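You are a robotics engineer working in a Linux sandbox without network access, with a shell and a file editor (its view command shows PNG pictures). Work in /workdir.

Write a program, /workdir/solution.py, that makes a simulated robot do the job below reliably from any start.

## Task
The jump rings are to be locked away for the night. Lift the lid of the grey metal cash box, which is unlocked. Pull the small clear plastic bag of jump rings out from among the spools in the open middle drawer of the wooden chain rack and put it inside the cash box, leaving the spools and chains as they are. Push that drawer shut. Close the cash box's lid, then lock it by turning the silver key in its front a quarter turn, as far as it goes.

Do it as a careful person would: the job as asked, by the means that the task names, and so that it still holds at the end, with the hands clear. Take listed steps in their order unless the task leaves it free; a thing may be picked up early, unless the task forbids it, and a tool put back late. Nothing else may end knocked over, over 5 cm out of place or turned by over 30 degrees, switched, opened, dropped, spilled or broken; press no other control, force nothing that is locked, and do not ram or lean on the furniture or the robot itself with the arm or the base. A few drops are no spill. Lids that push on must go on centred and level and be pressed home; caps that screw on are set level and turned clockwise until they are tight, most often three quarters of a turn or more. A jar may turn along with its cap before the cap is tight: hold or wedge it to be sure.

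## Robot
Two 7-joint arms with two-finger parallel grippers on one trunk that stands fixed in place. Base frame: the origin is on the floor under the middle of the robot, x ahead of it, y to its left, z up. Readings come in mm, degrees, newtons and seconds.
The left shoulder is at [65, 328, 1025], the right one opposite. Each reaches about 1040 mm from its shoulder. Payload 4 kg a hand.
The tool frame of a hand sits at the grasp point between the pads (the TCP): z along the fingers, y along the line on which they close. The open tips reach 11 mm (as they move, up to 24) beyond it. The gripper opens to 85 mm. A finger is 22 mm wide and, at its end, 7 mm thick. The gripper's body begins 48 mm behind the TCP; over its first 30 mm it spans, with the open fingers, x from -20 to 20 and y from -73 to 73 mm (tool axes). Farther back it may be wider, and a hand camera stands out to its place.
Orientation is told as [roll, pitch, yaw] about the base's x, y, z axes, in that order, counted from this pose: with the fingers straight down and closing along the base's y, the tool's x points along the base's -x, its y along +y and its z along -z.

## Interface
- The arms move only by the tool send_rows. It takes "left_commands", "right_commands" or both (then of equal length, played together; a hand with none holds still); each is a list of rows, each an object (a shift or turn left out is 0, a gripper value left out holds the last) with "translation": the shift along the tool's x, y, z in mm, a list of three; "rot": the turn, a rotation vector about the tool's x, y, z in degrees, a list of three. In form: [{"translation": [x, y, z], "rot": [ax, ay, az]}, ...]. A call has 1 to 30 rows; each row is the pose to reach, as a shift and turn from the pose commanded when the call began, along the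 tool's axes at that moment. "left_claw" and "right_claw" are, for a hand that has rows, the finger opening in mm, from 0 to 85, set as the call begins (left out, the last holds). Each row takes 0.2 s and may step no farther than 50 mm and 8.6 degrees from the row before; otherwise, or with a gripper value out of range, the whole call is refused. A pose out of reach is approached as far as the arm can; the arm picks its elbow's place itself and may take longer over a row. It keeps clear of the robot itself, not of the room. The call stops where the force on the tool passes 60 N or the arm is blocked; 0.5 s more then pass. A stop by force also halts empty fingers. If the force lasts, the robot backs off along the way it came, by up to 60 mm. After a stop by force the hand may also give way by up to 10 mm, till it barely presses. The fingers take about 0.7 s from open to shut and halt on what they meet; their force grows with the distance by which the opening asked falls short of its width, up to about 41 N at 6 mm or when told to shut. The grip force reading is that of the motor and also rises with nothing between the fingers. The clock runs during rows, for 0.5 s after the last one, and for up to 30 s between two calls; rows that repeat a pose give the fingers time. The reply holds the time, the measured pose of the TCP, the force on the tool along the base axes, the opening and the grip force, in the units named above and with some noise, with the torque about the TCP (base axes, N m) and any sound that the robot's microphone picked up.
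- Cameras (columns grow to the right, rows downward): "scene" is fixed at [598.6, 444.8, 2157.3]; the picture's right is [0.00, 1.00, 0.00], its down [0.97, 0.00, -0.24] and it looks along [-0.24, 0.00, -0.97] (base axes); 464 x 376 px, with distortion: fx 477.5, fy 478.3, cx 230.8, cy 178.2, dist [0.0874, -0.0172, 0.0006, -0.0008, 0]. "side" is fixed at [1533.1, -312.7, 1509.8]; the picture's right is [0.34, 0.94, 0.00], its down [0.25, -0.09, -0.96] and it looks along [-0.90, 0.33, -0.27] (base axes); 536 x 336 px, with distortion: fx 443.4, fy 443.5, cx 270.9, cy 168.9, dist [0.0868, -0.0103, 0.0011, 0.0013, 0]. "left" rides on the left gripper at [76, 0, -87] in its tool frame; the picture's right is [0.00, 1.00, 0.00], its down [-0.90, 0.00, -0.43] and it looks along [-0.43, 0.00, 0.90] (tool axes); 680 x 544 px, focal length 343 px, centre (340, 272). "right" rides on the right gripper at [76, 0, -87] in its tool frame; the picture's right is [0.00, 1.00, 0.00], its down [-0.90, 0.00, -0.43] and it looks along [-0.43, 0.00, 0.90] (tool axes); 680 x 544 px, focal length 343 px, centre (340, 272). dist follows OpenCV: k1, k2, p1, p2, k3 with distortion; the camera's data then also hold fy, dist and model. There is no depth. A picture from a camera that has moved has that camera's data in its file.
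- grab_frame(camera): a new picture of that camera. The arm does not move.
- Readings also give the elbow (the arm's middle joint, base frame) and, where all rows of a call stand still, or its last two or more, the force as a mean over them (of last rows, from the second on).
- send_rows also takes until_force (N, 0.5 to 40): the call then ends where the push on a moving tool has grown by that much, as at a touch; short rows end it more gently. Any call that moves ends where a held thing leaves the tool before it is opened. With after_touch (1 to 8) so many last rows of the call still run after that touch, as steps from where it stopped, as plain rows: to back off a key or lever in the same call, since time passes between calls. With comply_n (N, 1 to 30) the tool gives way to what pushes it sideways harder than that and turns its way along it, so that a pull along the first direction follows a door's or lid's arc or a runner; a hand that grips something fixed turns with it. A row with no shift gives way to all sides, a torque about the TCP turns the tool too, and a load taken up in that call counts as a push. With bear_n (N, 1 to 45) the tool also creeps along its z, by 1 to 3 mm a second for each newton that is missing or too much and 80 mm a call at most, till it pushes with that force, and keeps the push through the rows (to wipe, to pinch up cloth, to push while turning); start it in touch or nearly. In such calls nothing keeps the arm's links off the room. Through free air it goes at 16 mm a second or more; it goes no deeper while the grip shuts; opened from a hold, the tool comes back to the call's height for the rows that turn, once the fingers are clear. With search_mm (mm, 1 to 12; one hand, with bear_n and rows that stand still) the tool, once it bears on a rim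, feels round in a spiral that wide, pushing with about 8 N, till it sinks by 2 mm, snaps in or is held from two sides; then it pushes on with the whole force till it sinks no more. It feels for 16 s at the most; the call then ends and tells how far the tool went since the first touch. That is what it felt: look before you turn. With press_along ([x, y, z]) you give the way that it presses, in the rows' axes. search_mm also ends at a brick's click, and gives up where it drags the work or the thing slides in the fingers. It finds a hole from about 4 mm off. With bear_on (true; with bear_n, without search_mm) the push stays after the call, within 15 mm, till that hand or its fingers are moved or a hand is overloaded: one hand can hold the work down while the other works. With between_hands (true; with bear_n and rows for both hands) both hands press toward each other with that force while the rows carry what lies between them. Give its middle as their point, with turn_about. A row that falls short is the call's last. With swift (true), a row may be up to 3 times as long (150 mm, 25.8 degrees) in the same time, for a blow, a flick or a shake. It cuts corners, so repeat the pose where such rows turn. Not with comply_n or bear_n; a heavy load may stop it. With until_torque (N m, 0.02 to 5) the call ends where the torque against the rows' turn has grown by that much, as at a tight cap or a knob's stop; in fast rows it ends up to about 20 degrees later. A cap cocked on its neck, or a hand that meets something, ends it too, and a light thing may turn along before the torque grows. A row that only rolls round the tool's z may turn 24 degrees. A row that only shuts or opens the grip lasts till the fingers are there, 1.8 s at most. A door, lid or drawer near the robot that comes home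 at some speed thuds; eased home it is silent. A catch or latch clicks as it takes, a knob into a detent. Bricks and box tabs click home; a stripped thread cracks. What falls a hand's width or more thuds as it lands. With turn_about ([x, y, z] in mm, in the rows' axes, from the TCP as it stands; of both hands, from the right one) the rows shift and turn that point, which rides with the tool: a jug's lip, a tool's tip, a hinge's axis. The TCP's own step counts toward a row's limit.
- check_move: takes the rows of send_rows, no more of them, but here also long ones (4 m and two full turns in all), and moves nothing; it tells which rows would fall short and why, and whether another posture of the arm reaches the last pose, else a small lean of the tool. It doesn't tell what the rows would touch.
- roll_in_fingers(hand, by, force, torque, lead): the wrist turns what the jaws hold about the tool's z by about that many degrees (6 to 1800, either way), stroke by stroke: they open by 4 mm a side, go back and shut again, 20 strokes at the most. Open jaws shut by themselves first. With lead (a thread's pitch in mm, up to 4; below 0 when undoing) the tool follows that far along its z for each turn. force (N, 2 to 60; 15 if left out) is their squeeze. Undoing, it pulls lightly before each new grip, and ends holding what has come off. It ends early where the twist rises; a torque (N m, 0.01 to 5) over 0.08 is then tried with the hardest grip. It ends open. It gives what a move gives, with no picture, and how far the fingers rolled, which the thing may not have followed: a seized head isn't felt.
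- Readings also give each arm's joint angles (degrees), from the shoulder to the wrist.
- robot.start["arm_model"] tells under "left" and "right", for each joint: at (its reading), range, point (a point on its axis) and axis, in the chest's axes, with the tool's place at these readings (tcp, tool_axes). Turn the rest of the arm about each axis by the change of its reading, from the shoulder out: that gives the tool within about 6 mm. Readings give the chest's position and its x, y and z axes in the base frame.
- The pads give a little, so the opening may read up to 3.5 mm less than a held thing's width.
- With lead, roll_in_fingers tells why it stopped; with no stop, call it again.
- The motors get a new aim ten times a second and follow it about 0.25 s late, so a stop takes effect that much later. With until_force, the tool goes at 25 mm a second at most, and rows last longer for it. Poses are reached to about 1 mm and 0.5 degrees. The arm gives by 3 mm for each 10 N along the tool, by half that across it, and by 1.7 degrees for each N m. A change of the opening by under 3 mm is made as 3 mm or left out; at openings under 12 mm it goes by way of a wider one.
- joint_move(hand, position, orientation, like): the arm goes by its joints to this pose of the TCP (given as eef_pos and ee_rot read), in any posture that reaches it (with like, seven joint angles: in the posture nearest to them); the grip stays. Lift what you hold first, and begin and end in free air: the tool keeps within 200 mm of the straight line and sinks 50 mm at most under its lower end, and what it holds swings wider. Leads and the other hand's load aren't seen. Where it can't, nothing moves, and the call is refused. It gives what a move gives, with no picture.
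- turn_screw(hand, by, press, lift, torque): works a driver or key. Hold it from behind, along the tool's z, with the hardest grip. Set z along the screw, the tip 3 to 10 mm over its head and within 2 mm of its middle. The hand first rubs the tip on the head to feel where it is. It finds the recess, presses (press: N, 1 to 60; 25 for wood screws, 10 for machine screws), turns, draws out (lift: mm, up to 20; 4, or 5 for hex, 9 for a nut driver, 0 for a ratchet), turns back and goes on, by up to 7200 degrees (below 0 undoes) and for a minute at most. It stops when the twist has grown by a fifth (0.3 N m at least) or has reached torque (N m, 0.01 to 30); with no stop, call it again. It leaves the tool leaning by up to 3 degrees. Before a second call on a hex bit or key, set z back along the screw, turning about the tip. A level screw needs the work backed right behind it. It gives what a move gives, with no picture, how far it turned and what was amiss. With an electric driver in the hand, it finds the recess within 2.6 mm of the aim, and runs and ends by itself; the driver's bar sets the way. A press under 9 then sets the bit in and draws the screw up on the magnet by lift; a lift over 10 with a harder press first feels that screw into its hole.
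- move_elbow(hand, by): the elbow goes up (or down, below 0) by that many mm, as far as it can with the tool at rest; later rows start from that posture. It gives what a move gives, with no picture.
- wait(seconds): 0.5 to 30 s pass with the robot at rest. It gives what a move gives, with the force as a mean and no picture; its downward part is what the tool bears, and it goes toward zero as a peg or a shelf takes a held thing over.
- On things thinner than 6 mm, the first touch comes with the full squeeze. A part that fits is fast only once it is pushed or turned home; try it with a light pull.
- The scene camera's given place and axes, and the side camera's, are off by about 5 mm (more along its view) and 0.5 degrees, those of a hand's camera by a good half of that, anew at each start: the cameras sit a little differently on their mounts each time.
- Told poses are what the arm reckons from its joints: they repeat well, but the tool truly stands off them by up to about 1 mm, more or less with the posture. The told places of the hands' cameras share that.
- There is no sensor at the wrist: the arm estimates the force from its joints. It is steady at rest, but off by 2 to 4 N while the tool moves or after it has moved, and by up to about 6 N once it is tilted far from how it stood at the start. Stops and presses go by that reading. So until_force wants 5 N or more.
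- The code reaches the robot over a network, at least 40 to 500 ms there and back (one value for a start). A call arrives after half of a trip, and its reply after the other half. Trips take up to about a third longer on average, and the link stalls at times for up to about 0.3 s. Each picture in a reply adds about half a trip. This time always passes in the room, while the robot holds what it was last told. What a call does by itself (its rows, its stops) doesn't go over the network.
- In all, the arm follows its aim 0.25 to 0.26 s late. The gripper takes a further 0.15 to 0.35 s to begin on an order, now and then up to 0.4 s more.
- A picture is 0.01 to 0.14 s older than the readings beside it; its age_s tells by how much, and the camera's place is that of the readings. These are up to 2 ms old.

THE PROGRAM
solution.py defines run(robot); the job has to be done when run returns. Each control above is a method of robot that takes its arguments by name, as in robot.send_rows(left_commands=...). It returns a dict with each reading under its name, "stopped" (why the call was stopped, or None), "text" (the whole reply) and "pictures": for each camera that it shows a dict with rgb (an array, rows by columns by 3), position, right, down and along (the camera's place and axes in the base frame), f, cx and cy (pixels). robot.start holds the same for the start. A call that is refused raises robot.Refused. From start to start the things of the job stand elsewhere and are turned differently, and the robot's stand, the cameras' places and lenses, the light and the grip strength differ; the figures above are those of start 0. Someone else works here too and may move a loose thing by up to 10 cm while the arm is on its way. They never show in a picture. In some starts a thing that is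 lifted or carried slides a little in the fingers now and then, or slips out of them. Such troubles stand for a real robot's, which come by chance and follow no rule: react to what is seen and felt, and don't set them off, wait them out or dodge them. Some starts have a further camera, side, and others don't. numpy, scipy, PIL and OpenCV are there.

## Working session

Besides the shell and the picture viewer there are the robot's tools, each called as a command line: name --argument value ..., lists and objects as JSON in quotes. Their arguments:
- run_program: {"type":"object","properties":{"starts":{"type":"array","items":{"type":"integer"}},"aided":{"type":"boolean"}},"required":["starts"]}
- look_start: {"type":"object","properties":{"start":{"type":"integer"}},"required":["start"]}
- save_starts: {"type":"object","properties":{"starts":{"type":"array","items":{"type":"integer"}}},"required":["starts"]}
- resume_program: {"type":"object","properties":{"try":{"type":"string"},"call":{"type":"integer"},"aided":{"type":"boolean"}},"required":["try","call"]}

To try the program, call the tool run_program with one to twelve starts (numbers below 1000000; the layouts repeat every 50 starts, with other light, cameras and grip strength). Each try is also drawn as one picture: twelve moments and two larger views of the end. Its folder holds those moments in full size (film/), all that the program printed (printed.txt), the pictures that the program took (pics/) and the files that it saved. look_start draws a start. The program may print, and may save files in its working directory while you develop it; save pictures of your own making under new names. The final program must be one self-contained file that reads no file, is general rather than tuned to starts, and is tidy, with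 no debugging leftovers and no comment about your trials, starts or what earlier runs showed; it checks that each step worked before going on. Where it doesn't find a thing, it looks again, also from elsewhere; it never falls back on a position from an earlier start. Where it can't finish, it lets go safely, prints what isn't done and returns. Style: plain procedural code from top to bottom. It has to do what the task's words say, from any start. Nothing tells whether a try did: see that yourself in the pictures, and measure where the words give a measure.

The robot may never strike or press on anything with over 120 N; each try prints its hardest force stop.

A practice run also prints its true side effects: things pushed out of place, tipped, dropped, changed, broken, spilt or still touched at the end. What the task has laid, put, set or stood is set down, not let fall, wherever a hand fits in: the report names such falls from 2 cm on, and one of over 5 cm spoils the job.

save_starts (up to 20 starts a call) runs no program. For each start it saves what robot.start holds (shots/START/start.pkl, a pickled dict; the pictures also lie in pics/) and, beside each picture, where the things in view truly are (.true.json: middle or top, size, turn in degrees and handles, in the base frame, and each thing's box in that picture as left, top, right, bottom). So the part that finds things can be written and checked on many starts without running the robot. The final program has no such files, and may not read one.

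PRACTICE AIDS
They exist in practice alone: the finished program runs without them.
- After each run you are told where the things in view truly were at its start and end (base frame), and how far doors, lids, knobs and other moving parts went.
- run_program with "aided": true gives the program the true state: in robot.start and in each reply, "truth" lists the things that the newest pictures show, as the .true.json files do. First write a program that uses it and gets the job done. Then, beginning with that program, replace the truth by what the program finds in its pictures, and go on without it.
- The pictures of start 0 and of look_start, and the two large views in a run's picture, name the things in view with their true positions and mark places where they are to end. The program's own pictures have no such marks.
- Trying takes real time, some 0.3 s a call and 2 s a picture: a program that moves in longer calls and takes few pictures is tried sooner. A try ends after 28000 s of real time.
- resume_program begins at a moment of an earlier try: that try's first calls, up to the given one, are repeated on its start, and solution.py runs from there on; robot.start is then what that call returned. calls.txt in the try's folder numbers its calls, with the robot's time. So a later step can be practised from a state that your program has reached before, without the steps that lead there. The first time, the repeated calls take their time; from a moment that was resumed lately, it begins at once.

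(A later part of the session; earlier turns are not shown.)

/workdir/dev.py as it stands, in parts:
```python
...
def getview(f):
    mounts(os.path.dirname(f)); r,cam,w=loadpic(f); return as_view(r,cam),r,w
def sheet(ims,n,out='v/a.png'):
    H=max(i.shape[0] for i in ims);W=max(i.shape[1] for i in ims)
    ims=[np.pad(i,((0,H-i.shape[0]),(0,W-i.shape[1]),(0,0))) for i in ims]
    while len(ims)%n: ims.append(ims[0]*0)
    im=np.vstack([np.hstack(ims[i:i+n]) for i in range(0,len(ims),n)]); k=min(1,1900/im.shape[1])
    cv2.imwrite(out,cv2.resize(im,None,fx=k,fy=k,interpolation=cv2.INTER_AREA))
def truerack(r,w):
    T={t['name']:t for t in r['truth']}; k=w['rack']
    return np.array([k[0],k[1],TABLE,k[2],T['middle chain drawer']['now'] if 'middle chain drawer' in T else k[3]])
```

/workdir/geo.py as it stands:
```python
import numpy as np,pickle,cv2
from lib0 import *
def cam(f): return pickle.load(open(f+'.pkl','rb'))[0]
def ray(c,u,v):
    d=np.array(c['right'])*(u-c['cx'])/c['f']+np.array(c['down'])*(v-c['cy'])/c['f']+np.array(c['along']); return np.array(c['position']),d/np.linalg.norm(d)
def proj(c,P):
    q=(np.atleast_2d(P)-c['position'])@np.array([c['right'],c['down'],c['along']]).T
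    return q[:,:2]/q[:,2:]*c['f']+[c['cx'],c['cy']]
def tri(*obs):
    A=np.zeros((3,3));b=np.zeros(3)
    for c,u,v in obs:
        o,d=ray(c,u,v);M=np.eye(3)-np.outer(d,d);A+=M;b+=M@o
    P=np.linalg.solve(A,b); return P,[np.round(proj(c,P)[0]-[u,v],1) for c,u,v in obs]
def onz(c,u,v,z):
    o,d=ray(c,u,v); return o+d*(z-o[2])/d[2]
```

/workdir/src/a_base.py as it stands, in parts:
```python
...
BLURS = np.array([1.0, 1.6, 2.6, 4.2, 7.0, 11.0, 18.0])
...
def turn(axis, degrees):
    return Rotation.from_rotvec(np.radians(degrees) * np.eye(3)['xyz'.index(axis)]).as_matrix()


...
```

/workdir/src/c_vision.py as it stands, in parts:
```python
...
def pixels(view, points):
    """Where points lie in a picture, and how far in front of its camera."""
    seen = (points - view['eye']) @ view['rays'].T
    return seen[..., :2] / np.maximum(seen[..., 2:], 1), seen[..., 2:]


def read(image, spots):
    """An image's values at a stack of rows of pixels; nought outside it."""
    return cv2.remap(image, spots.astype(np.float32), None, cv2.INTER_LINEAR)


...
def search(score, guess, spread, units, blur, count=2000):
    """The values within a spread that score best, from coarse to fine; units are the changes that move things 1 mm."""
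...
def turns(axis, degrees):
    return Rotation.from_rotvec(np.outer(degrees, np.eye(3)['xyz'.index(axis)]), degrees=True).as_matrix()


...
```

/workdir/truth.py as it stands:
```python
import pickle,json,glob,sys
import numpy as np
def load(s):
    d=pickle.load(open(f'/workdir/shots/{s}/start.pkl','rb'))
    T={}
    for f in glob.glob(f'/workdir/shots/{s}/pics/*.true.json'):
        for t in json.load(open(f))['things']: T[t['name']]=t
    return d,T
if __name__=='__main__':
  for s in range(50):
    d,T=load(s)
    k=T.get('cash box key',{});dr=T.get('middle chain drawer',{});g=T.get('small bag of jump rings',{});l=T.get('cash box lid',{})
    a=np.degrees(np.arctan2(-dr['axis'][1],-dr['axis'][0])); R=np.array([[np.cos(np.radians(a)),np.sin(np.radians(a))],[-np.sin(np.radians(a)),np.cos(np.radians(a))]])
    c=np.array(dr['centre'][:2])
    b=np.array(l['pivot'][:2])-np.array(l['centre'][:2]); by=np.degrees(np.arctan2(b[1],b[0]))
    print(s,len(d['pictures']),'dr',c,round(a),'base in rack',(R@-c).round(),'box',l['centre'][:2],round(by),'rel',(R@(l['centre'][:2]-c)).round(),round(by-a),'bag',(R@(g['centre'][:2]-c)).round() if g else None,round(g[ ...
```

```bash
cd /workdir; cat tglob.py tglobr.py bagcrop.py; ls; ls runs | head -80; ls runs/009_100* | head -80
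```

```text
from dev import *
from truth import load
def show(n,v,q,t,t0):
    e=v-t; e[3]=(e[3]+180)%360-180; print(n,e[:4],'q %.2f'%q,'BAD' if np.abs(e[:2]).max()>25 else '','%.1fs'%(time.process_time()-t0),flush=True)
def glob_box(views): return fit(views,box_parts,(550,100,TABLE,0,0,90),(500,800,0,85,0,0),16,100000,grey_lid)
world["mount"]={h:np.zeros(3) for h in HANDS}
if sys.argv[1]=='shots':
  for s in map(int,sys.argv[2:]) if sys.argv[2:] else range(50):
    d,T=load(s); t=truebox({'truth':list(T.values())}); t0=time.process_time()
    v,q=glob_box([as_view(d,c) for c in ("scene","left","right")]); show(s,v,q,t,t0)
else:
  for run in sorted(glob.glob('runs/00[89]*')):
    t0=time.process_time(); X=[getview(f) for f in sorted(glob.glob(run+'/*survey.png')) if 'side' not in f]
    t=truebox({'truth':sum([x[1]['truth'] for x in X],[])}); v,q=glob_box([x[0] for x in X]); show(run,v,q,t,t0)
from dev import *
from truth import load
def show(n,v,q,t,t0):
    e=v-t; print(n,e[[0,1,3]],'q %.2f'%q,'BAD' if np.abs(e[:2]).max()>25 else '','%.0fs'%(time.process_time()-t0),flush=True)
def g(views): return fit(views,rack_parts,(550,100,TABLE,0,125),(500,800,0,85,0),16,100000)
world["mount"]={h:np.zeros(3) for h in HANDS}
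if sys.argv[1]=='shots':
  for s in range(50):
    d,T=load(s); dr=T['middle chain drawer']; t=np.array([*dr['centre'][:2],TABLE,np.degrees(np.arctan2(-dr['axis'][1],-dr['axis'][0])),125]); t0=time.process_time()
    v,q=g([as_view(d,c) for c in ('scene','left')]); show(s,v,q,t,t0)
else:
  for run in sorted(glob.glob('runs/00[89]*')):
    t0=time.process_time(); X=[getview(f) for f in sorted(glob.glob(run+'/*survey.png')) if 'side' not in f]
    v,q=g([x[0] for x in X]); show(run,v,q,truerack(*X[0][1:]),t0)
import sys,glob,pickle,cv2,numpy as np
from geo import proj
out=[]
for f in sys.argv[2:]:
    c,r,w=pickle.load(open(f[:-4]+'.pkl','rb')); im=cv2.imread(f)
    P=w['bag'][:3]-(0,0,8); u,v=proj(c,P)[0]; d=np.linalg.norm(P-c['position']); h=int(343*45/d)
    cr=cv2.getRectSubPix(im,(2*h,2*h),(float(u),float(v))); cr=cv2.resize(cr,(300,300),interpolation=cv2.INTER_CUBIC)
    cv2.putText(cr,f[-26:-4],(2,12),0,.4,(0,0,255)); out.append(cr)
while len(out)%6: out.append(out[0]*0)
cv2.imwrite(sys.argv[1],np.vstack([np.hstack(out[i:i+6]) for i in range(0,len(out),6)]))
bagcrop.py
crop.py
dev.py
e1.py
e2.py
e3.py
geo.py
grid.py
ident.py
kin.py
lib0.py
lib1.py
model0.py
mont.py
o1.txt
o2.txt
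pics
runs
shots
simcarry.py
simplan.py
solution.py
src
start0
t1.py
t2.py
t3.py
t4.py
t5.py
tab.py
tbox0.py
tbox1.py
tcal.py
tcal2.py
tglob.py
tglobr.py
track0.py
track1.py
truth.py
v
004_start1
005_start1
006_start1
007_start1
008_start12
008_start14
008_start22
008_start39
008_start46
008_start47
009_start100
009_start107
009_start108
009_start112
009_start113
009_start121
009_start125
009_start133
009_start136
009_start139
009_start142
009_start147
010_start100ls: cannot access 'runs/009_100*': No such file or directory
```

```bash
cd /workdir; ls runs/009_start100; python bagcrop.py v/a.png $(for s in 100 107 108 112 113 121; do ls runs/009_start$s/0[89]_*.png runs/009_start$s/10_*.png runs/009_start$s/11_*png; done)
```

```text
01_scene_survey.pkl
01_scene_survey.png
02_side_survey.pkl
02_side_survey.png
03_left_survey.pkl
03_left_survey.png
04_right_survey.pkl
04_right_survey.png
05_right_boxover.pkl
05_right_boxover.png
06_left_boxlip.pkl
06_left_boxlip.png
07_left_boxover.pkl
07_left_boxover.png
08_left_rackover.pkl
08_left_rackover.png
09_left_rackover2.pkl
09_left_rackover2.png
10_left_rackhover.pkl
10_left_rackhover.png
11_left_racknear.pkl
11_left_racknear.png
12_left_racklifted.pkl
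12_left_racklifted.png
13_left_boxlay.pkl
13_left_boxlay.png
14_left_boxlet.pkl
14_left_boxlet.png
15_left_boxover.pkl
15_left_boxover.png
16_left_rackpush.pkl
16_left_rackpush.png
17_left_rackshut.pkl
17_left_rackshut.png
18_left_boxover.pkl
18_left_boxover.png
19_left_boxrim.pkl
19_left_boxrim.png
20_left_boxrest.pkl
20_left_boxrest.png
21_left_boxhalf.pkl
21_left_boxhalf.png
22_left_boxkeyhover.pkl
22_left_boxkeyhover.png
23_left_boxkey.pkl
23_left_boxkey.png
24_right_boxkeyhover.pkl
24_right_boxkeyhover.png
25_right_boxkey.pkl
25_right_boxkey.png
26_right_boxover.pkl
26_right_boxover.png
calls.txt
film
film.png
log.txt
mount.pkl
pics
printed.txt
solution.py
```

View /workdir/v/a.png

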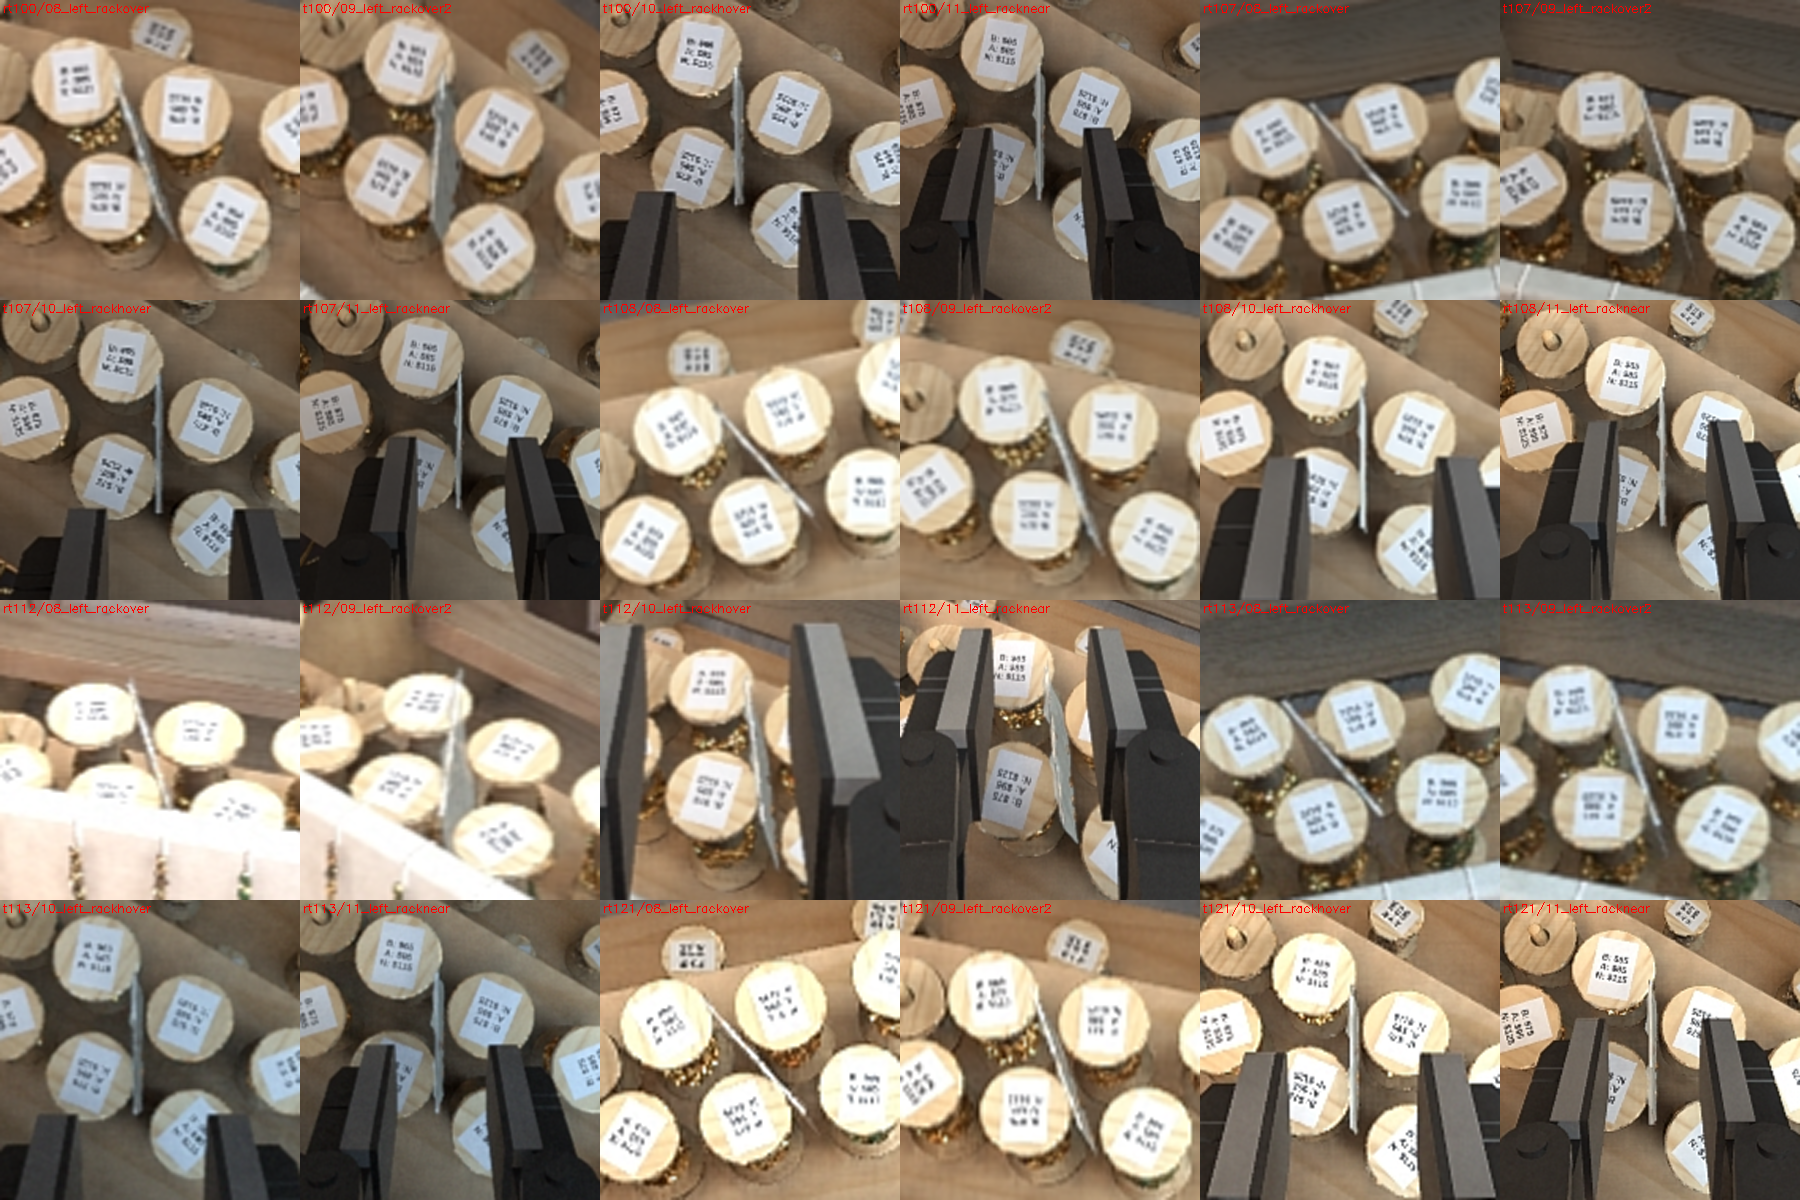

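```bash
cd /workdir; python - <<'E'
from truth import load
d,T=load(0)
import json
for k in ('small bag of jump rings',): print(json.dumps(T[k]))
print(list(T))
E
grep -h "bag" runs/009_start112/log.txt | cut -c1-260 | head -14; grep -n -B3 -A3 "left the tool" runs/009_start112/log.txt runs/008_start39/*.txt | cut -c1-300 | head -50
```

```text
{"name": "small bag of jump rings", "centre": [149.0, 714.0, 1111.0], "size": [42.0, 1.0, 63.0], "yaw": 76.0, "tilt": 3, "foot_top_z": [1080.0, 1143.0]}
['cash box lid', 'small bag of jump rings', 'middle chain drawer', 'cash box key', 'cash box', 'garnet bead chain spool', 'pink bead chain spool', 'tagged empty spool', 'red enamel chain spool', 'empty spool', 'rose gold heart chain spool', 'chunky paperclip chain', 'silver disc chain spool', 'gold paperclip chain spool', 'green enamel chain spool', 'long oval chain']
   LOOK 01_scene_survey key 90.0 box [ 601.  -217.   -38.5   -0. ] rack [905.  98. -45. 125.] bag [962.0, 98.0, 1111.0] -14.0 3 [1080.0, 1143.0]
   LOOK 02_side_survey key 90.0 box [ 601.  -217.   -38.5   -0. ] rack [905.  98. -45. 125.] bag [962.0, 98.0, 1111.0] -14.0 3 [1080.0, 1143.0]
   LOOK 03_left_survey key 90.0 box [ 601.  -217.   -38.5   -0. ] rack [905.  98. -45. 125.] bag [962.0, 98.0, 1111.0] -14.0 3 [1080.0, 1143.0]
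   LOOK 04_right_survey key 90.0 box [ 601.  -217.   -38.5   -0. ] rack [905.  98. -45. 125.] bag [962.0, 98.0, 1111.0] -14.0 3 [1080.0, 1143.0]
   LOOK 05_left_boxover key 90.0 box [ 601.  -217.   -38.5   -0. ] rack [905.  98. -45. 125.] bag [962.0, 98.0, 1111.0] -14.0 3 [1080.0, 1143.0]
   LOOK 06_right_boxlip key 90.0 box [ 601.  -217.   -38.5   -0. ] rack [905.  98. -45. 125.] bag [962.0, 98.0, 1111.0] -14.0 3 [1080.0, 1143.0]
   LOOK 07_right_boxover key 90.0 box [ 601.  -218.   -38.1  105. ] rack [905.  98. -45. 125.] bag [962.0, 98.0, 1111.0] -14.0 3 [1080.0, 1143.0]
   LOOK 08_left_rackover key 90.0 box [ 601.  -218.   -38.1  105. ] rack [905.  98. -45. 125.] bag [962.0, 98.0, 1111.0] -14.0 3 [1080.0, 1143.0]
   LOOK 09_left_rackover2 key 90.0 box [ 601.  -218.   -38.1  105. ] rack [905.  98. -45. 125.] bag [962.0, 98.0, 1111.0] -14.0 3 [1080.0, 1143.0]
   LOOK 10_left_rackhover key 90.0 box [ 601.  -218.   -38.1  105. ] rack [905.  98. -45. 125.] bag [962.0, 98.0, 1111.0] -14.0 3 [1080.0, 1143.0]
   LOOK 11_left_racknear key 90.0 box [ 601.  -218.   -38.1  105. ] rack [905.  98. -45. 125.] bag [962.0, 98.0, 1111.0] -14.0 3 [1080.0, 1143.0]
   LOOK 12_left_racklifted key 90.0 box [ 601.  -218.   -38.1  105. ] rack [905.4  97.6 -45.  124.1] bag [903.0, 123.0, 1241.0] -18.0 12 [1207.0, 1275.0]
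   LOOK 13_left_boxlay key 90.0 box [ 601.  -218.   -38.1  105. ] rack [905.4  97.6 -45.  124.1] bag [701.0, -221.0, 943.0] 115.0 90 [943.0, 944.0]
   LOOK 14_left_boxlet key 90.0 box [ 601.  -218.   -38.1  105. ] rack [905.4  97.6 -45.  124.1] bag [701.0, -221.0, 943.0] 115.0 90 [943.0, 944.0]
runs/009_start112/log.txt-39- 34 s l t102 [ 896.8  117.3 1286.7] F [ 0.8  2.  -4.1] w 0.8 q [15 40  1 40  0 33  7]  dq 0 
runs/009_start112/log.txt-40-   LOOK 12_left_racklifted key 90.0 box [ 601.  -218.   -38.1  105. ] rack [905.4  97.6 -45.  124.1] bag [903.0, 123.0, 1241.0] -18.0 12 [1207.0, 1275.0]
runs/009_start112/log.txt-41-PLAN <lambda> left (0, 0, -42, 42, 0) [15. 40.  1. 40.  0. 33.  7.]
runs/009_start112/log.txt:42: 36 s l t108 [ 666.4 -205.5 1163.8] F [-1.3  1.6 -3.3] w 0.0 q [ 24  42 -18  49 -22  45  -2]  dq 6 ['heard: thud', 'stopped in row 20 (left hand): the held thing left the tool; the commanded pose is now the measured one']
runs/009_start112/log.txt-43-   LOOK 13_left_boxlay key 90.0 box [ 601.  -218.   -38.1  105. ] rack [905.4  97.6 -45.  124.1] bag [701.0, -221.0, 943.0] 115.0 90 [943.0, 944.0]
runs/009_start112/log.txt-44- 38 s l t110 [ 675.5 -295.2 1042. ] F [-1.4  0.6 -2.1] w 0.0 q [ 28  59 -22  40 -25  41   2]  dq 0 
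runs/009_start112/log.txt-45- 39 s l t113 [ 674.9 -295.4 1001.9] F [-2.6  0.1 -1.6] w 0.0 q [ 27  60 -24  44 -26  36   6]  dq 0 
--
runs/008_start39/printed.txt-33- 28 s l t92 [ 889.4   28.3 1156.4] F [-0.6 -0.8 -1.8] w 22.4 q [22 56  0 17  7 58 -9]  dq 1 
runs/008_start39/printed.txt-34-   LOOK 11_left_rackat key 90.0 box [ 516.  -305.   -53.2  105. ] rack [834.  27. -45. 125.] bag [891.0, 28.0, 1111.0] -14.0 3 [1080.0, 1143.0]
runs/008_start39/printed.txt-35- 30 s l t95 [ 889.4   28.2 1156.5] F [-0.8 -0.5 -1.3] w 0.9 q [22 56  0 17  7 58 -9]  dq 0 
runs/008_start39/printed.txt:36: 31 s l t96 [ 888.8   28.9 1178.4] F [-0.2  0.2 -1.9] w 0.0 q [ 22  51   1  25   8  50 -10]  dq 8 ['stopped in row 4 (left hand): the held thing left the tool; the commanded pose is now the measured one']
runs/008_start39/printed.txt-37- 32 s l t99 [ 821.6   45.1 1281.5] F [ 2.1 -2.8 -0.6] w 0.0 q [ 24  36   2  41  10  45 -12]  dq 0 
runs/008_start39/printed.txt-38-   LOOK 12_left_racklifted key 90.0 box [ 516.  -305.   -53.2  105. ] rack [834.  27. -45. 125.] bag [892.0, 27.0, 1111.0] -14.0 0 [1080.0, 1143.0]
runs/008_start39/printed.txt-39-PLAN lay_path left (-60, 45, 30, (95, -45)) [57. 39.  0. 52. -7. 37. 72.]
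```

```bash
cd /workdir; cat > tbag.py <<'E'
from dev import *
def coolness(view):
    t=cv2.GaussianBlur(view['rgb'].astype(np.float32),(0,0),0.7)
    return np.log((t[...,2]+12)/(t[...,0]+12))
ims=[]
for s in (100,107,108,112,121,139):
    for f in sorted(glob.glob('runs/009_start%d/0[89]*.png'%s)+glob.glob('runs/009_start%d/10*.png'%s)):
        v,r,w=getview(f); c=coolness(v)
        u,vv=pixels(v,w['bag'][:3]-(0,0,8))[0]; d=np.linalg.norm(w['bag'][:3]-v['eye']); h=int(343*70/d)
        cr=cv2.getRectSubPix(c,(2*h,2*h),(float(u),float(vv))); cr=cv2.resize(cr,(310,310),interpolation=cv2.INTER_CUBIC)
        ims.append(cv2.cvtColor(np.clip((cr+.7)*280,0,255).astype(np.uint8),cv2.COLOR_GRAY2BGR))
sheet(ims,6)
E
python tbag.py
```

```text
(no output)
```

View /workdir/v/a.png

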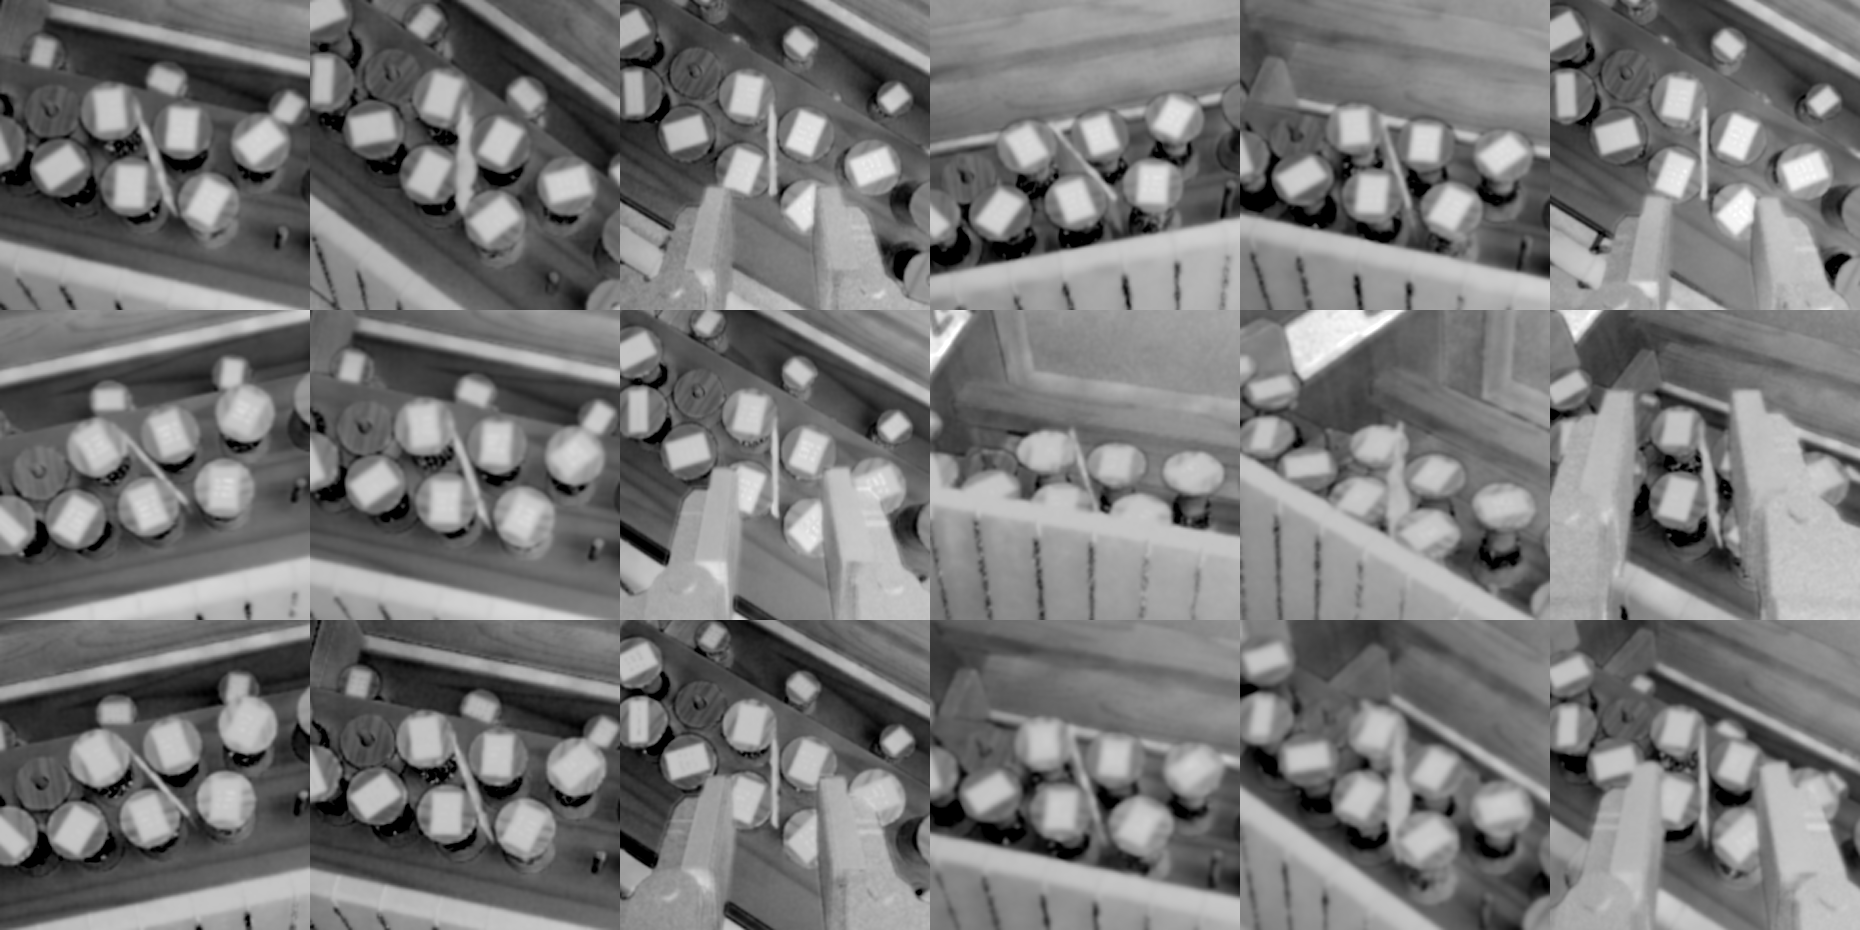

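```bash
cd /workdir; cat > tbag.py <<'E'
from dev import *
def coolness(view):
    t=cv2.GaussianBlur(view['rgb'].astype(np.float32),(0,0),0.6)
    return np.log((t[...,2]+12)/(t[...,0]+12))
def from_above(view,image,centre,yaw,half):
    """An image redrawn as if it lay level through a point, at 1 mm a pixel; columns run along the heading."""
    axes=turn('z',yaw)
    warp=view['rays']@np.column_stack([axes[:,0],axes[:,1],centre-half*(axes[:,0]+axes[:,1])-view['eye']])
    return cv2.warpPerspective(image,warp,(2*half+1,2*half+1),flags=cv2.INTER_LINEAR|cv2.WARP_INVERSE_MAP)
def find(views,rack,centre,yaws,half,top=2):
    found=[]
    kern=np.zeros((1,71),np.float32); t=np.arange(-35,36)
    kern[0]=(np.abs(t)<=21)/43+0.25*((t>14)&(t<=21))/7-0.6*((t>21))/14
    C=[np.dstack([coolness(v),v['fields'][0][...,2]]) for v in views]
    o,A=rack[:3],turn('z',rack[3])
    g=np.dstack([*(np.indices((2*half+1,)*2)[::-1]-half),np.zeros((2*half+1,)*2)])
    for yaw in yaws:
        m=0
        for v,c in zip(views,C):
            c,clear=np.moveaxis(from_above(v,c,centre,yaw,half),2,0)
            ridge=np.clip(c-np.maximum(np.roll(c,4,0),np.roll(c,-4,0)),-0.05,0.2)*cv2.erode(clear,np.ones((9,1)))
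            m=m+cv2.filter2D(ridge,-1,kern)/len(views)
        P=centre+g@turn('z',yaw).T; L=(P-o)@A
        m=m*((L[...,0]>0)&(L[...,0]<75)&(np.abs(L[...,1])<165))
        for _ in range(top):
            i=np.unravel_index(m.argmax(),m.shape); found.append((m[i],*P[i],yaw)); m[np.linalg.norm(P-P[i],axis=2)<20]=0
    return np.array(sorted(found)[::-1])
for run in sorted(glob.glob('runs/009*')):
    for pat in ('08*','09*','0[89]*','10*','11*'):
        X=[getview(f) for f in sorted(glob.glob(run+'/'+pat+'.png'))]; w=X[0][2]; rack=truerack(*X[0][1:]); t0=time.process_time()
        F=find([x[0] for x in X],rack,rack[:3]+turn('z',rack[3])@(40,0,203),rack[3]+np.arange(-90,90,3),200)
        e=(F[:,1:4]-w['bag'][:3])@turn('z',w['bag'][3]); far=np.linalg.norm(e,axis=1)>15
        print('%s %-7s'%(run[-3:],pat),'%.3f'%F[0,0],e[0,:2],'%4.0f'%(F[0,4]-w['bag'][3]),' other %.3f'%F[far][0,0],((F[far][0,1:4]-rack[:3])@turn('z',rack[3]))[:2].round(),'%.0f'%(F[far][0,4]-rack[3]),'BAD' if far[0] else '')
E
python tbag.py
```

```text
100 08*     0.241 [-1.6  0.4]    2  other 0.171 [20. 30.] 24 
100 09*     0.233 [-4.2 -1.7]    5  other 0.136 [ 46. -68.] -36 
100 0[89]*  0.194 [-2.3 -0.5]    5  other 0.132 [ 49. -69.] -33 
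100 10*     0.254 [1.4 1.5]    2  other 0.144 [22. 34.] 21 
100 11*     0.241 [2.4 0.6]    2  other 0.125 [75. 12.] -81 
107 08*     0.256 [38.6 39.6]   56  other 0.256 [52. 95.] 87 BAD
107 09*     0.196 [-18.7   1.8]    2  other 0.196 [22. 33.] 33 BAD
107 0[89]*  0.174 [37.8 38.3] -121  other 0.174 [52. 93.] -90 BAD
107 10*     0.260 [-0.7  0.4]   -1  other 0.166 [25. 34.] 24 
107 11*     0.247 [0.3 0.4]   -1  other 0.145 [25. 34.] 24 
108 08*     0.142 [-3.7  2.4]    2  other 0.110 [ 64. 157.] -90 
108 09*     0.203 [-11.8  -0.4]   -1  other 0.154 [18. 28.] 24 
108 0[89]*  0.099 [-9.6  0.2]    2  other 0.078 [ 65. 149.] -90 
108 10*     0.237 [-3.6  0.4]    2  other 0.159 [20. 30.] 24 
108 11*     0.222 [-0.7  0.4]   -1  other 0.132 [25. 34.] 24 
112 08*     0.150 [ -73.9 -182.7]  -37  other 0.150 [  70. -154.] -6 BAD
112 09*     0.127 [-25.1  -4.5]    5  other 0.127 [20. 24.] 36 BAD
112 0[89]*  0.068 [ -84.7 -170.5]  -52  other 0.068 [  55. -149.] -21 BAD
112 10*     0.241 [-15.8  -1.3]   -1  other 0.241 [26. 31.] 30 BAD
112 11*     0.242 [-2.5 -1.6]    2  other 0.157 [23. 30.] 24 
113 08*     0.248 [38.6 39.6]   56  other 0.248 [52. 95.] 87 BAD
113 09*     0.210 [-8.7  3.2]    2  other 0.183 [21. 34.] 27 
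113 0[89]*  0.175 [39.2 40.7] -118  other 0.175 [52. 96.] -87 BAD
113 10*     0.234 [0.3 2.5]    2  other 0.128 [74.  1.] -84 
113 11*     0.246 [1.4 1.5]    2  other 0.131 [20. 33.] 21 
121 08*     0.161 [-11.7   1.6]   -1  other 0.141 [19. 31.] 27 
121 09*     0.226 [-7.6 -0.8]    2  other 0.163 [15. 26.] 24 
121 0[89]*  0.097 [-11.6   0.1]    2  other 0.069 [ 51. 134.] -87 
121 10*     0.234 [-2.6  0.4]    2  other 0.134 [18. 32.] 18 
121 11*     0.239 [-2.6  0.4]    2  other 0.124 [15. 29.] 21 
125 08*     0.190 [-2.8 -0.5]   -1  other 0.127 [18. 28.] 24 
125 09*     0.241 [-9.3 -1.2]    5  other 0.164 [20. 28.] 24 
125 0[89]*  0.207 [-7.6 -0.8]    2  other 0.100 [ 49. -71.] -36 
125 10*     0.245 [0.4 0.5]    2  other 0.138 [21. 32.] 21 
125 11*     0.238 [0.4 0.5]    2  other 0.135 [21. 32.] 21 
133 08*     0.249 [39.2 40.7] -118  other 0.249 [52. 96.] -87 BAD
133 09*     0.174 [-10.7   2.1]    2  other 0.159 [20. 31.] 27 
133 0[89]*  0.173 [37.8 38.3] -121  other 0.173 [52. 93.] -90 BAD
133 10*     0.242 [-0.6  0.5]    2  other 0.160 [21. 32.] 24 
133 11*     0.228 [-1.6  0.4]    2  other 0.141 [18. 31.] 21 
136 08*     0.142 [-78.6 -67.7]  -37  other 0.142 [  7. -58.] -6 BAD
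136 09*     0.126 [-80.4 -73.6]  -28  other 0.126 [  8. -64.] 3 BAD
136 0[89]*  0.068 [-77.8 -68. ]  -40  other 0.068 [  8. -58.] -9 BAD
136 10*     0.252 [-13.3  -1.5]    5  other 0.241 [26. 30.] 30 
136 11*     0.239 [-3.1 -2.6]    5  other 0.168 [24. 30.] 24 
139 08*     0.156 [-27.2 -77.8] -121  other 0.156 [ 56. -40.] -90 BAD
139 09*     0.253 [-24.1 -93.3] -118  other 0.253 [ 67. -52.] -87 BAD
139 0[89]*  0.116 [-24.5 -94.2] -118  other 0.116 [ 67. -53.] -87 BAD
139 10*     0.248 [-7.6  1.2]    2  other 0.241 [ 74. -50.] -90 
139 11*     0.256 [-0.6  0.5]    2  other 0.119 [60. 12.] -18 
142 08*     0.174 [-1.7  1.4]   -1  other 0.127 [ 49. -68.] -36 
142 09*     0.230 [-11.8  -0.4]   -1  other 0.170 [18. 28.] 24 
142 0[89]*  0.156 [-2.6  0.4]    2  other 0.077 [18. 30.] 21 
142 10*     0.250 [ 0.4 -0.5]    2  other 0.144 [19. 30.] 21 
142 11*     0.238 [-0.6 -0.5]    2  other 0.139 [75. 11.] -81 
147 08*     0.193 [-4.7  2.5]   -1  other 0.136 [16. 31.] 24 
147 09*     0.232 [-7.7  2.2]    2  other 0.166 [18. 31.] 24 
147 0[89]*  0.198 [-6.7  2.3]    2  other 0.121 [23. 34.] 24 
147 10*     0.242 [-1.7  2.4]    2  other 0.158 [23. 35.] 24 
147 11*     0.248 [-1.7  2.4]   -1  other 0.129 [21. 36.] 18 
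```

```bash
cd /workdir; python - <<'E'
from dev import *
sheet([cv2.resize(cv2.imread(glob.glob('runs/009_start%d/%s*.png'%(s,p))[0]),None,fx=1,fy=1) for s in (136,107) for p in ('08','09','10')],3)
E
grep PLAN runs/009_start*/log.txt | grep -E "pair|pinch" | cut -c1-120
```

```text
runs/009_start100/log.txt:PLAN pair left (25, 30) [-89. -20.   5.  81. -15.  94.  32.]
runs/009_start100/log.txt:PLAN pinch_path left (30, -10, 15, 0) [-77. -14.   1.  89.  -1.  75.   2.]
runs/009_start107/log.txt:PLAN pair left (0, 45) [-38. -19.  12.  96. -35.  81.  62.]
runs/009_start107/log.txt:PLAN pinch_path left (30, -10, 15, 0) [ -6.  -3.  -1.  80.  13.  75. -27.]
runs/009_start108/log.txt:PLAN pair left (0, 30) [ 2. 24. -0. 34. -5. 92.  8.]
runs/009_start108/log.txt:PLAN pinch_path left (40, -5, 13, 0) [ 17.  32.   1.  39.  28.  81. -45.]
runs/009_start112/log.txt:PLAN pair left (25, 60) [  41.   50.   98.   70. -109.   84.   64.]
runs/009_start112/log.txt:PLAN pinch_path left (58, 18, 8, 8) [14. 39. -0. 48.  2. 26.  6.]
runs/009_start113/log.txt:PLAN pair left (0, 45) [  2. -23.   2.  98.  -9.  61.  13.]
runs/009_start113/log.txt:PLAN pinch_path left (30, -10, 15, 0) [ 18.   7.  -4.  70.  24.  84. -51.]
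runs/009_start121/log.txt:PLAN pair left (0, 30) [ 2. 24. -0. 34. -5. 92.  8.]
runs/009_start121/log.txt:PLAN pinch_path left (40, -5, 13, 0) [ 17.  32.   1.  39.  28.  80. -45.]
runs/009_start125/log.txt:PLAN pair left (0, 30) [13.  1.  0. 64.  0. 84. -1.]
runs/009_start125/log.txt:PLAN pinch_path left (30, -10, 15, 0) [ 24.  17.  -2.  57.  25.  88. -53.]
runs/009_start133/log.txt:PLAN pair left (0, 45) [ 13. -23.  25.  97.  -9.  64.  27.]
runs/009_start133/log.txt:PLAN pinch_path left (30, -10, 15, 0) [  2.   4.  -3.  73.  18.  78. -36.]
runs/009_start136/log.txt:PLAN pair left (25, 60) [  41.   50.   98.   70. -109.   84.   64.]
runs/009_start136/log.txt:PLAN pinch_path left (58, 18, 8, 8) [14. 39. -0. 48.  2. 26.  6.]
runs/009_start139/log.txt:PLAN pair left (25, 45) [ 15.  30.   0.  41. -13.  66.  18.]
runs/009_start139/log.txt:PLAN pinch_path left (50, 10, 10, 0) [ 24.  34.   1.  49.  12.  38. -15.]
runs/009_start142/log.txt:PLAN pair left (0, 30) [ 3.  8. -0. 58. -5. 85.  8.]
runs/009_start142/log.txt:PLAN pinch_path left (30, -10, 15, 0) [ 16.  22.  -0.  50.  22.  87. -45.]
runs/009_start147/log.txt:PLAN pair left (0, 30) [ 2. 24. -0. 34. -5. 92.  8.]
runs/009_start147/log.txt:PLAN pinch_path left (40, -5, 13, 0) [ 17.  32.   1.  39.  28.  81. -45.]
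```

View /workdir/v/a.png

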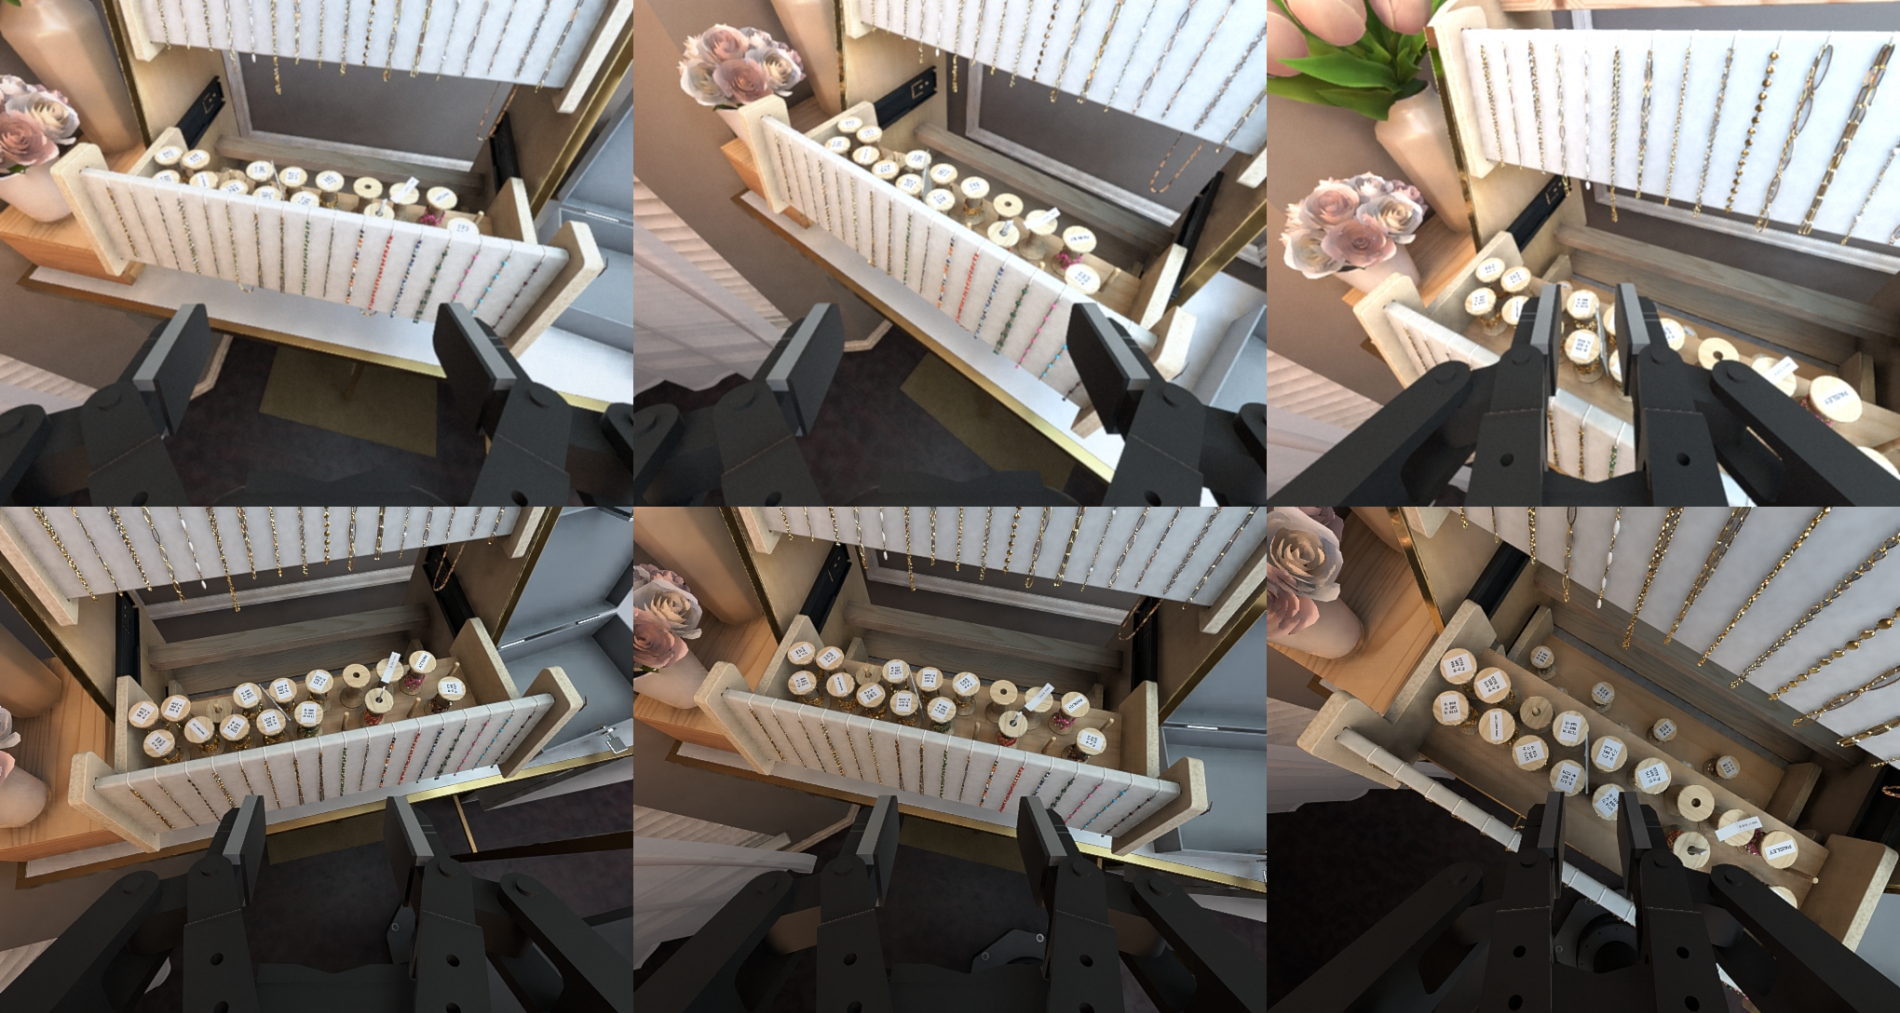

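```bash
cd /workdir; cat > tbag.py <<'E'
from dev import *
K=int(os.environ.get('K',11))
def slivers(view):
    tone=cv2.GaussianBlur(view['rgb'].astype(np.float32),(0,0),0.6)
    cool=np.log((tone[...,2]+12)/(tone[...,0]+12))
    thin=cv2.morphologyEx(cool,cv2.MORPH_TOPHAT,cv2.getStructuringElement(cv2.MORPH_ELLIPSE,(K,K)))
    thin=np.clip((thin-0.04)/0.14,0,1)*view['fields'][0][...,2]
    return [cv2.GaussianBlur(thin,(0,0),b) for b in BLURS]
def find(views,rack,guess,spread,count,blur,avoid=None):
    S=[slivers(v) for v in views]
    pts=np.array([(t,0,-d) for d in (1,9,17) for t in np.linspace(-19.5,19.5,12)]+[(t,0,-1) for t in np.linspace(22.5,37,6)],np.float32)
    A=turn('z',rack[3])
    def score(values,blur):
        P=rack[:3]+(np.c_[values[:,:2],np.full(len(values),203.)][:,None]+pts@turns('z',values[:,2]).transpose(0,2,1))@A.T
        r=np.mean([read(s[np.abs(np.log(BLURS*200/blur/343)).argmin()],pixels(v,P)[0]) for v,s in zip(views,S)],0)
        face=r[:,:36].reshape(-1,3,3,4).mean(3)
        m=0.4*face[:,0].mean(1)+0.3*face[:,1:].mean((1,2))+0.3*face.mean(1).min(1)-0.5*r[:,36:].mean(1)
        if avoid is not None: m=m*(np.linalg.norm(values[:,:2]-avoid[:2],axis=1)>30)
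        return m
    v=search(score,np.array(guess,float),np.array(spread),(1,1,2.5),blur,count)
    return v,score(v[None],0.5)[0]
for run in sorted(glob.glob('runs/009*')):
    out=run[-3:]
    for pat in ('0[89]*','10*','11*'):
        X=[getview(f) for f in sorted(glob.glob(run+'/'+pat+'.png'))]; w=X[0][2]; rack=truerack(*X[0][1:]); t0=time.process_time()
        v,q=find([x[0] for x in X],rack,(40,0,0),(40,165,90),40000,2.5); t1=time.process_time()-t0
        v2,q2=find([x[0] for x in X],rack,(40,0,0),(40,165,90),40000,2.5,v)
        e=np.r_[v[:2]-(39.3,40.7),0]@turn('z',31)
        out+=' | %.2f %5.1f %5.1f %4.0f o %.2f %4.0f %4.0f %3.0f'%(q,e[0],e[1],v[2]-31,q2,*v2)
    print(out,'%.1f'%t1)
E
python tbag.py; K=15 python tbag.py
```

```text
100 | 0.90  -1.0   0.5    3 o 0.65   56  -73 -26 | 0.96   2.1   1.3    1 o 0.46   38  138  84 | 0.94   3.3   1.0    1 o 0.47   40  139  91 0.2
107 | 0.67 -53.7 -96.6  -67 o 0.58   37   40  29 | 0.95   0.4   0.5   -0 o 0.43   45  102  40 | 0.94   1.5   0.3   -1 o 0.43   47  102  51 0.2
108 | 0.59  -5.4   0.6    1 o 0.34   25  108  42 | 0.90  -2.0   0.0    1 o 0.39   42   99  40 | 0.90  -1.3   0.1    1 o 0.42   43  100  51 0.2
112 | 0.26  52.2  69.2   10 o 0.33   40   42  27 | 0.89 -13.7  -1.7   -0 o 0.48   53   49  35 | 0.58   0.3  -1.8    4 o 0.50   82   60  91 0.2
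113 | 0.60 -51.8 -93.6  -66 o 0.59   39   44  30 | 0.92   3.2   2.1    1 o 0.32   45  103  33 | 0.96   3.0   1.7    0 o 0.34   46  104  48 0.2
121 | 0.63  -7.9   0.5   -0 o 0.42   25  129  38 | 0.90  -3.5  -0.0    0 o 0.43   42   99  41 | 0.94  -0.2   0.5    2 o 0.54   44  100  52 0.2
125 | 0.79  -4.2  -1.0    1 o 0.48   56  -76 -39 | 0.95   1.5   0.4    0 o 0.27   46  101  37 | 0.91   2.8   0.8    1 o 0.34   40  135  89 0.2
133 | 0.71 -49.0 -104.6  -59 o 0.56   19  105  46 | 0.92  -0.2   1.0    1 o 0.54   47  104  41 | 0.92   0.5   1.1    1 o 0.50   38  135  86 0.2
136 | 0.28  54.2  68.7    8 o 0.31   42   42  27 | 0.90  -6.8  -1.5    3 o 0.40   59   53  34 | 0.62  -1.5  -2.2    3 o 0.50   84   61  91 0.2
139 | 0.38  -7.3  -0.8    8 o 0.29   59   52  27 | 0.90  -2.2   0.7    1 o 0.50   76   71  89 | 0.98  -0.4   0.8    1 o 0.23   40   99  57 0.2
142 | 0.72  -1.8   0.8    1 o 0.58   56  -75 -39 | 0.92   0.3  -0.3    1 o 0.46   37  139  89 | 0.92   1.5  -0.0    1 o 0.44   43   99  72 0.2
147 | 0.78  -4.5   2.0   -0 o 0.40   24  107  47 | 0.94  -0.5   3.0    1 o 0.40   41  105  60 | 0.97  -0.3   2.4    0 o 0.42   41  102  62 0.2
100 | 0.79 -43.2 -105.9  -68 o 0.91   38   41  33 | 0.96   2.3   1.3    1 o 0.72   36  125  73 | 0.93   3.4   1.0    1 o 0.65   42   87 -92 0.2
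107 | 0.86 -51.3 -101.6  -68 o 0.63   32  121  47 | 0.96   0.8   0.5   -0 o 0.72   36  124  72 | 0.94   1.5   0.3   -1 o 0.60   39  136  87 0.2
108 | 0.70 -39.1 -70.6   -8 o 0.63   55  -75 -37 | 0.91  -1.8   0.0    1 o 0.62   32  119  69 | 0.91  -0.9   0.2    1 o 0.51   43  100  51 0.2
112 | 0.60 -48.6 -79.2   -4 o 0.47   47  127  36 | 0.91 -13.0  -1.5   -1 o 0.59   48  140  63 | 0.95  -0.7  -1.6    4 o 0.50   83   60  91 0.2
113 | 0.82 -47.4 -103.3  -67 o 0.58   31  122  47 | 0.94   2.1   2.2    2 o 0.63   34  127  72 | 0.96   3.0   1.8    1 o 0.47   47  103  54 0.2
121 | 0.79 -40.8 -78.3  -23 o 0.58   34   94 -43 | 0.90  -3.5  -0.0    0 o 0.69   31  119  68 | 0.94  -0.1   0.5    1 o 0.62   44  100  52 0.2
125 | 0.79 -45.4 -107.9  -72 o 0.81   36   38  32 | 0.96   1.5   0.5    1 o 0.56   34  119  71 | 0.93   2.9   0.9    1 o 0.43   40  135  90 0.2
133 | 0.83 -52.4 -97.9  -64 o 0.70   40  -40  34 | 0.92  -0.3   1.0    1 o 0.72   34  124  71 | 0.91   0.6   1.1    1 o 0.77   41   86 -93 0.2
136 | 0.49  29.1  66.3   15 o 0.43   37   36  41 | 0.90  -6.8  -1.5    3 o 0.45   52  135 -87 | 0.94  -0.3  -1.7    4 o 0.32   83   75 -79 0.2
139 | 0.69 -45.9 -110.0  -60 o 0.59   34  118  49 | 0.91  -1.5   0.8    0 o 0.62   35  121  50 | 0.98  -0.4   0.8    1 o 0.39   84   57  39 0.2
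142 | 0.78 -45.0 -106.7  -70 o 0.75   44  -41  30 | 0.92   0.8  -0.3    1 o 0.69   35  123  73 | 0.93   1.4   0.0    1 o 0.58   41   85 -91 0.2
147 | 0.71 -46.8 -105.0  -73 o 0.64   44  -44  11 | 0.94  -0.4   3.0    1 o 0.64   32  123  69 | 0.97  -0.3   2.4    0 o 0.51   42  102  61 0.2
```

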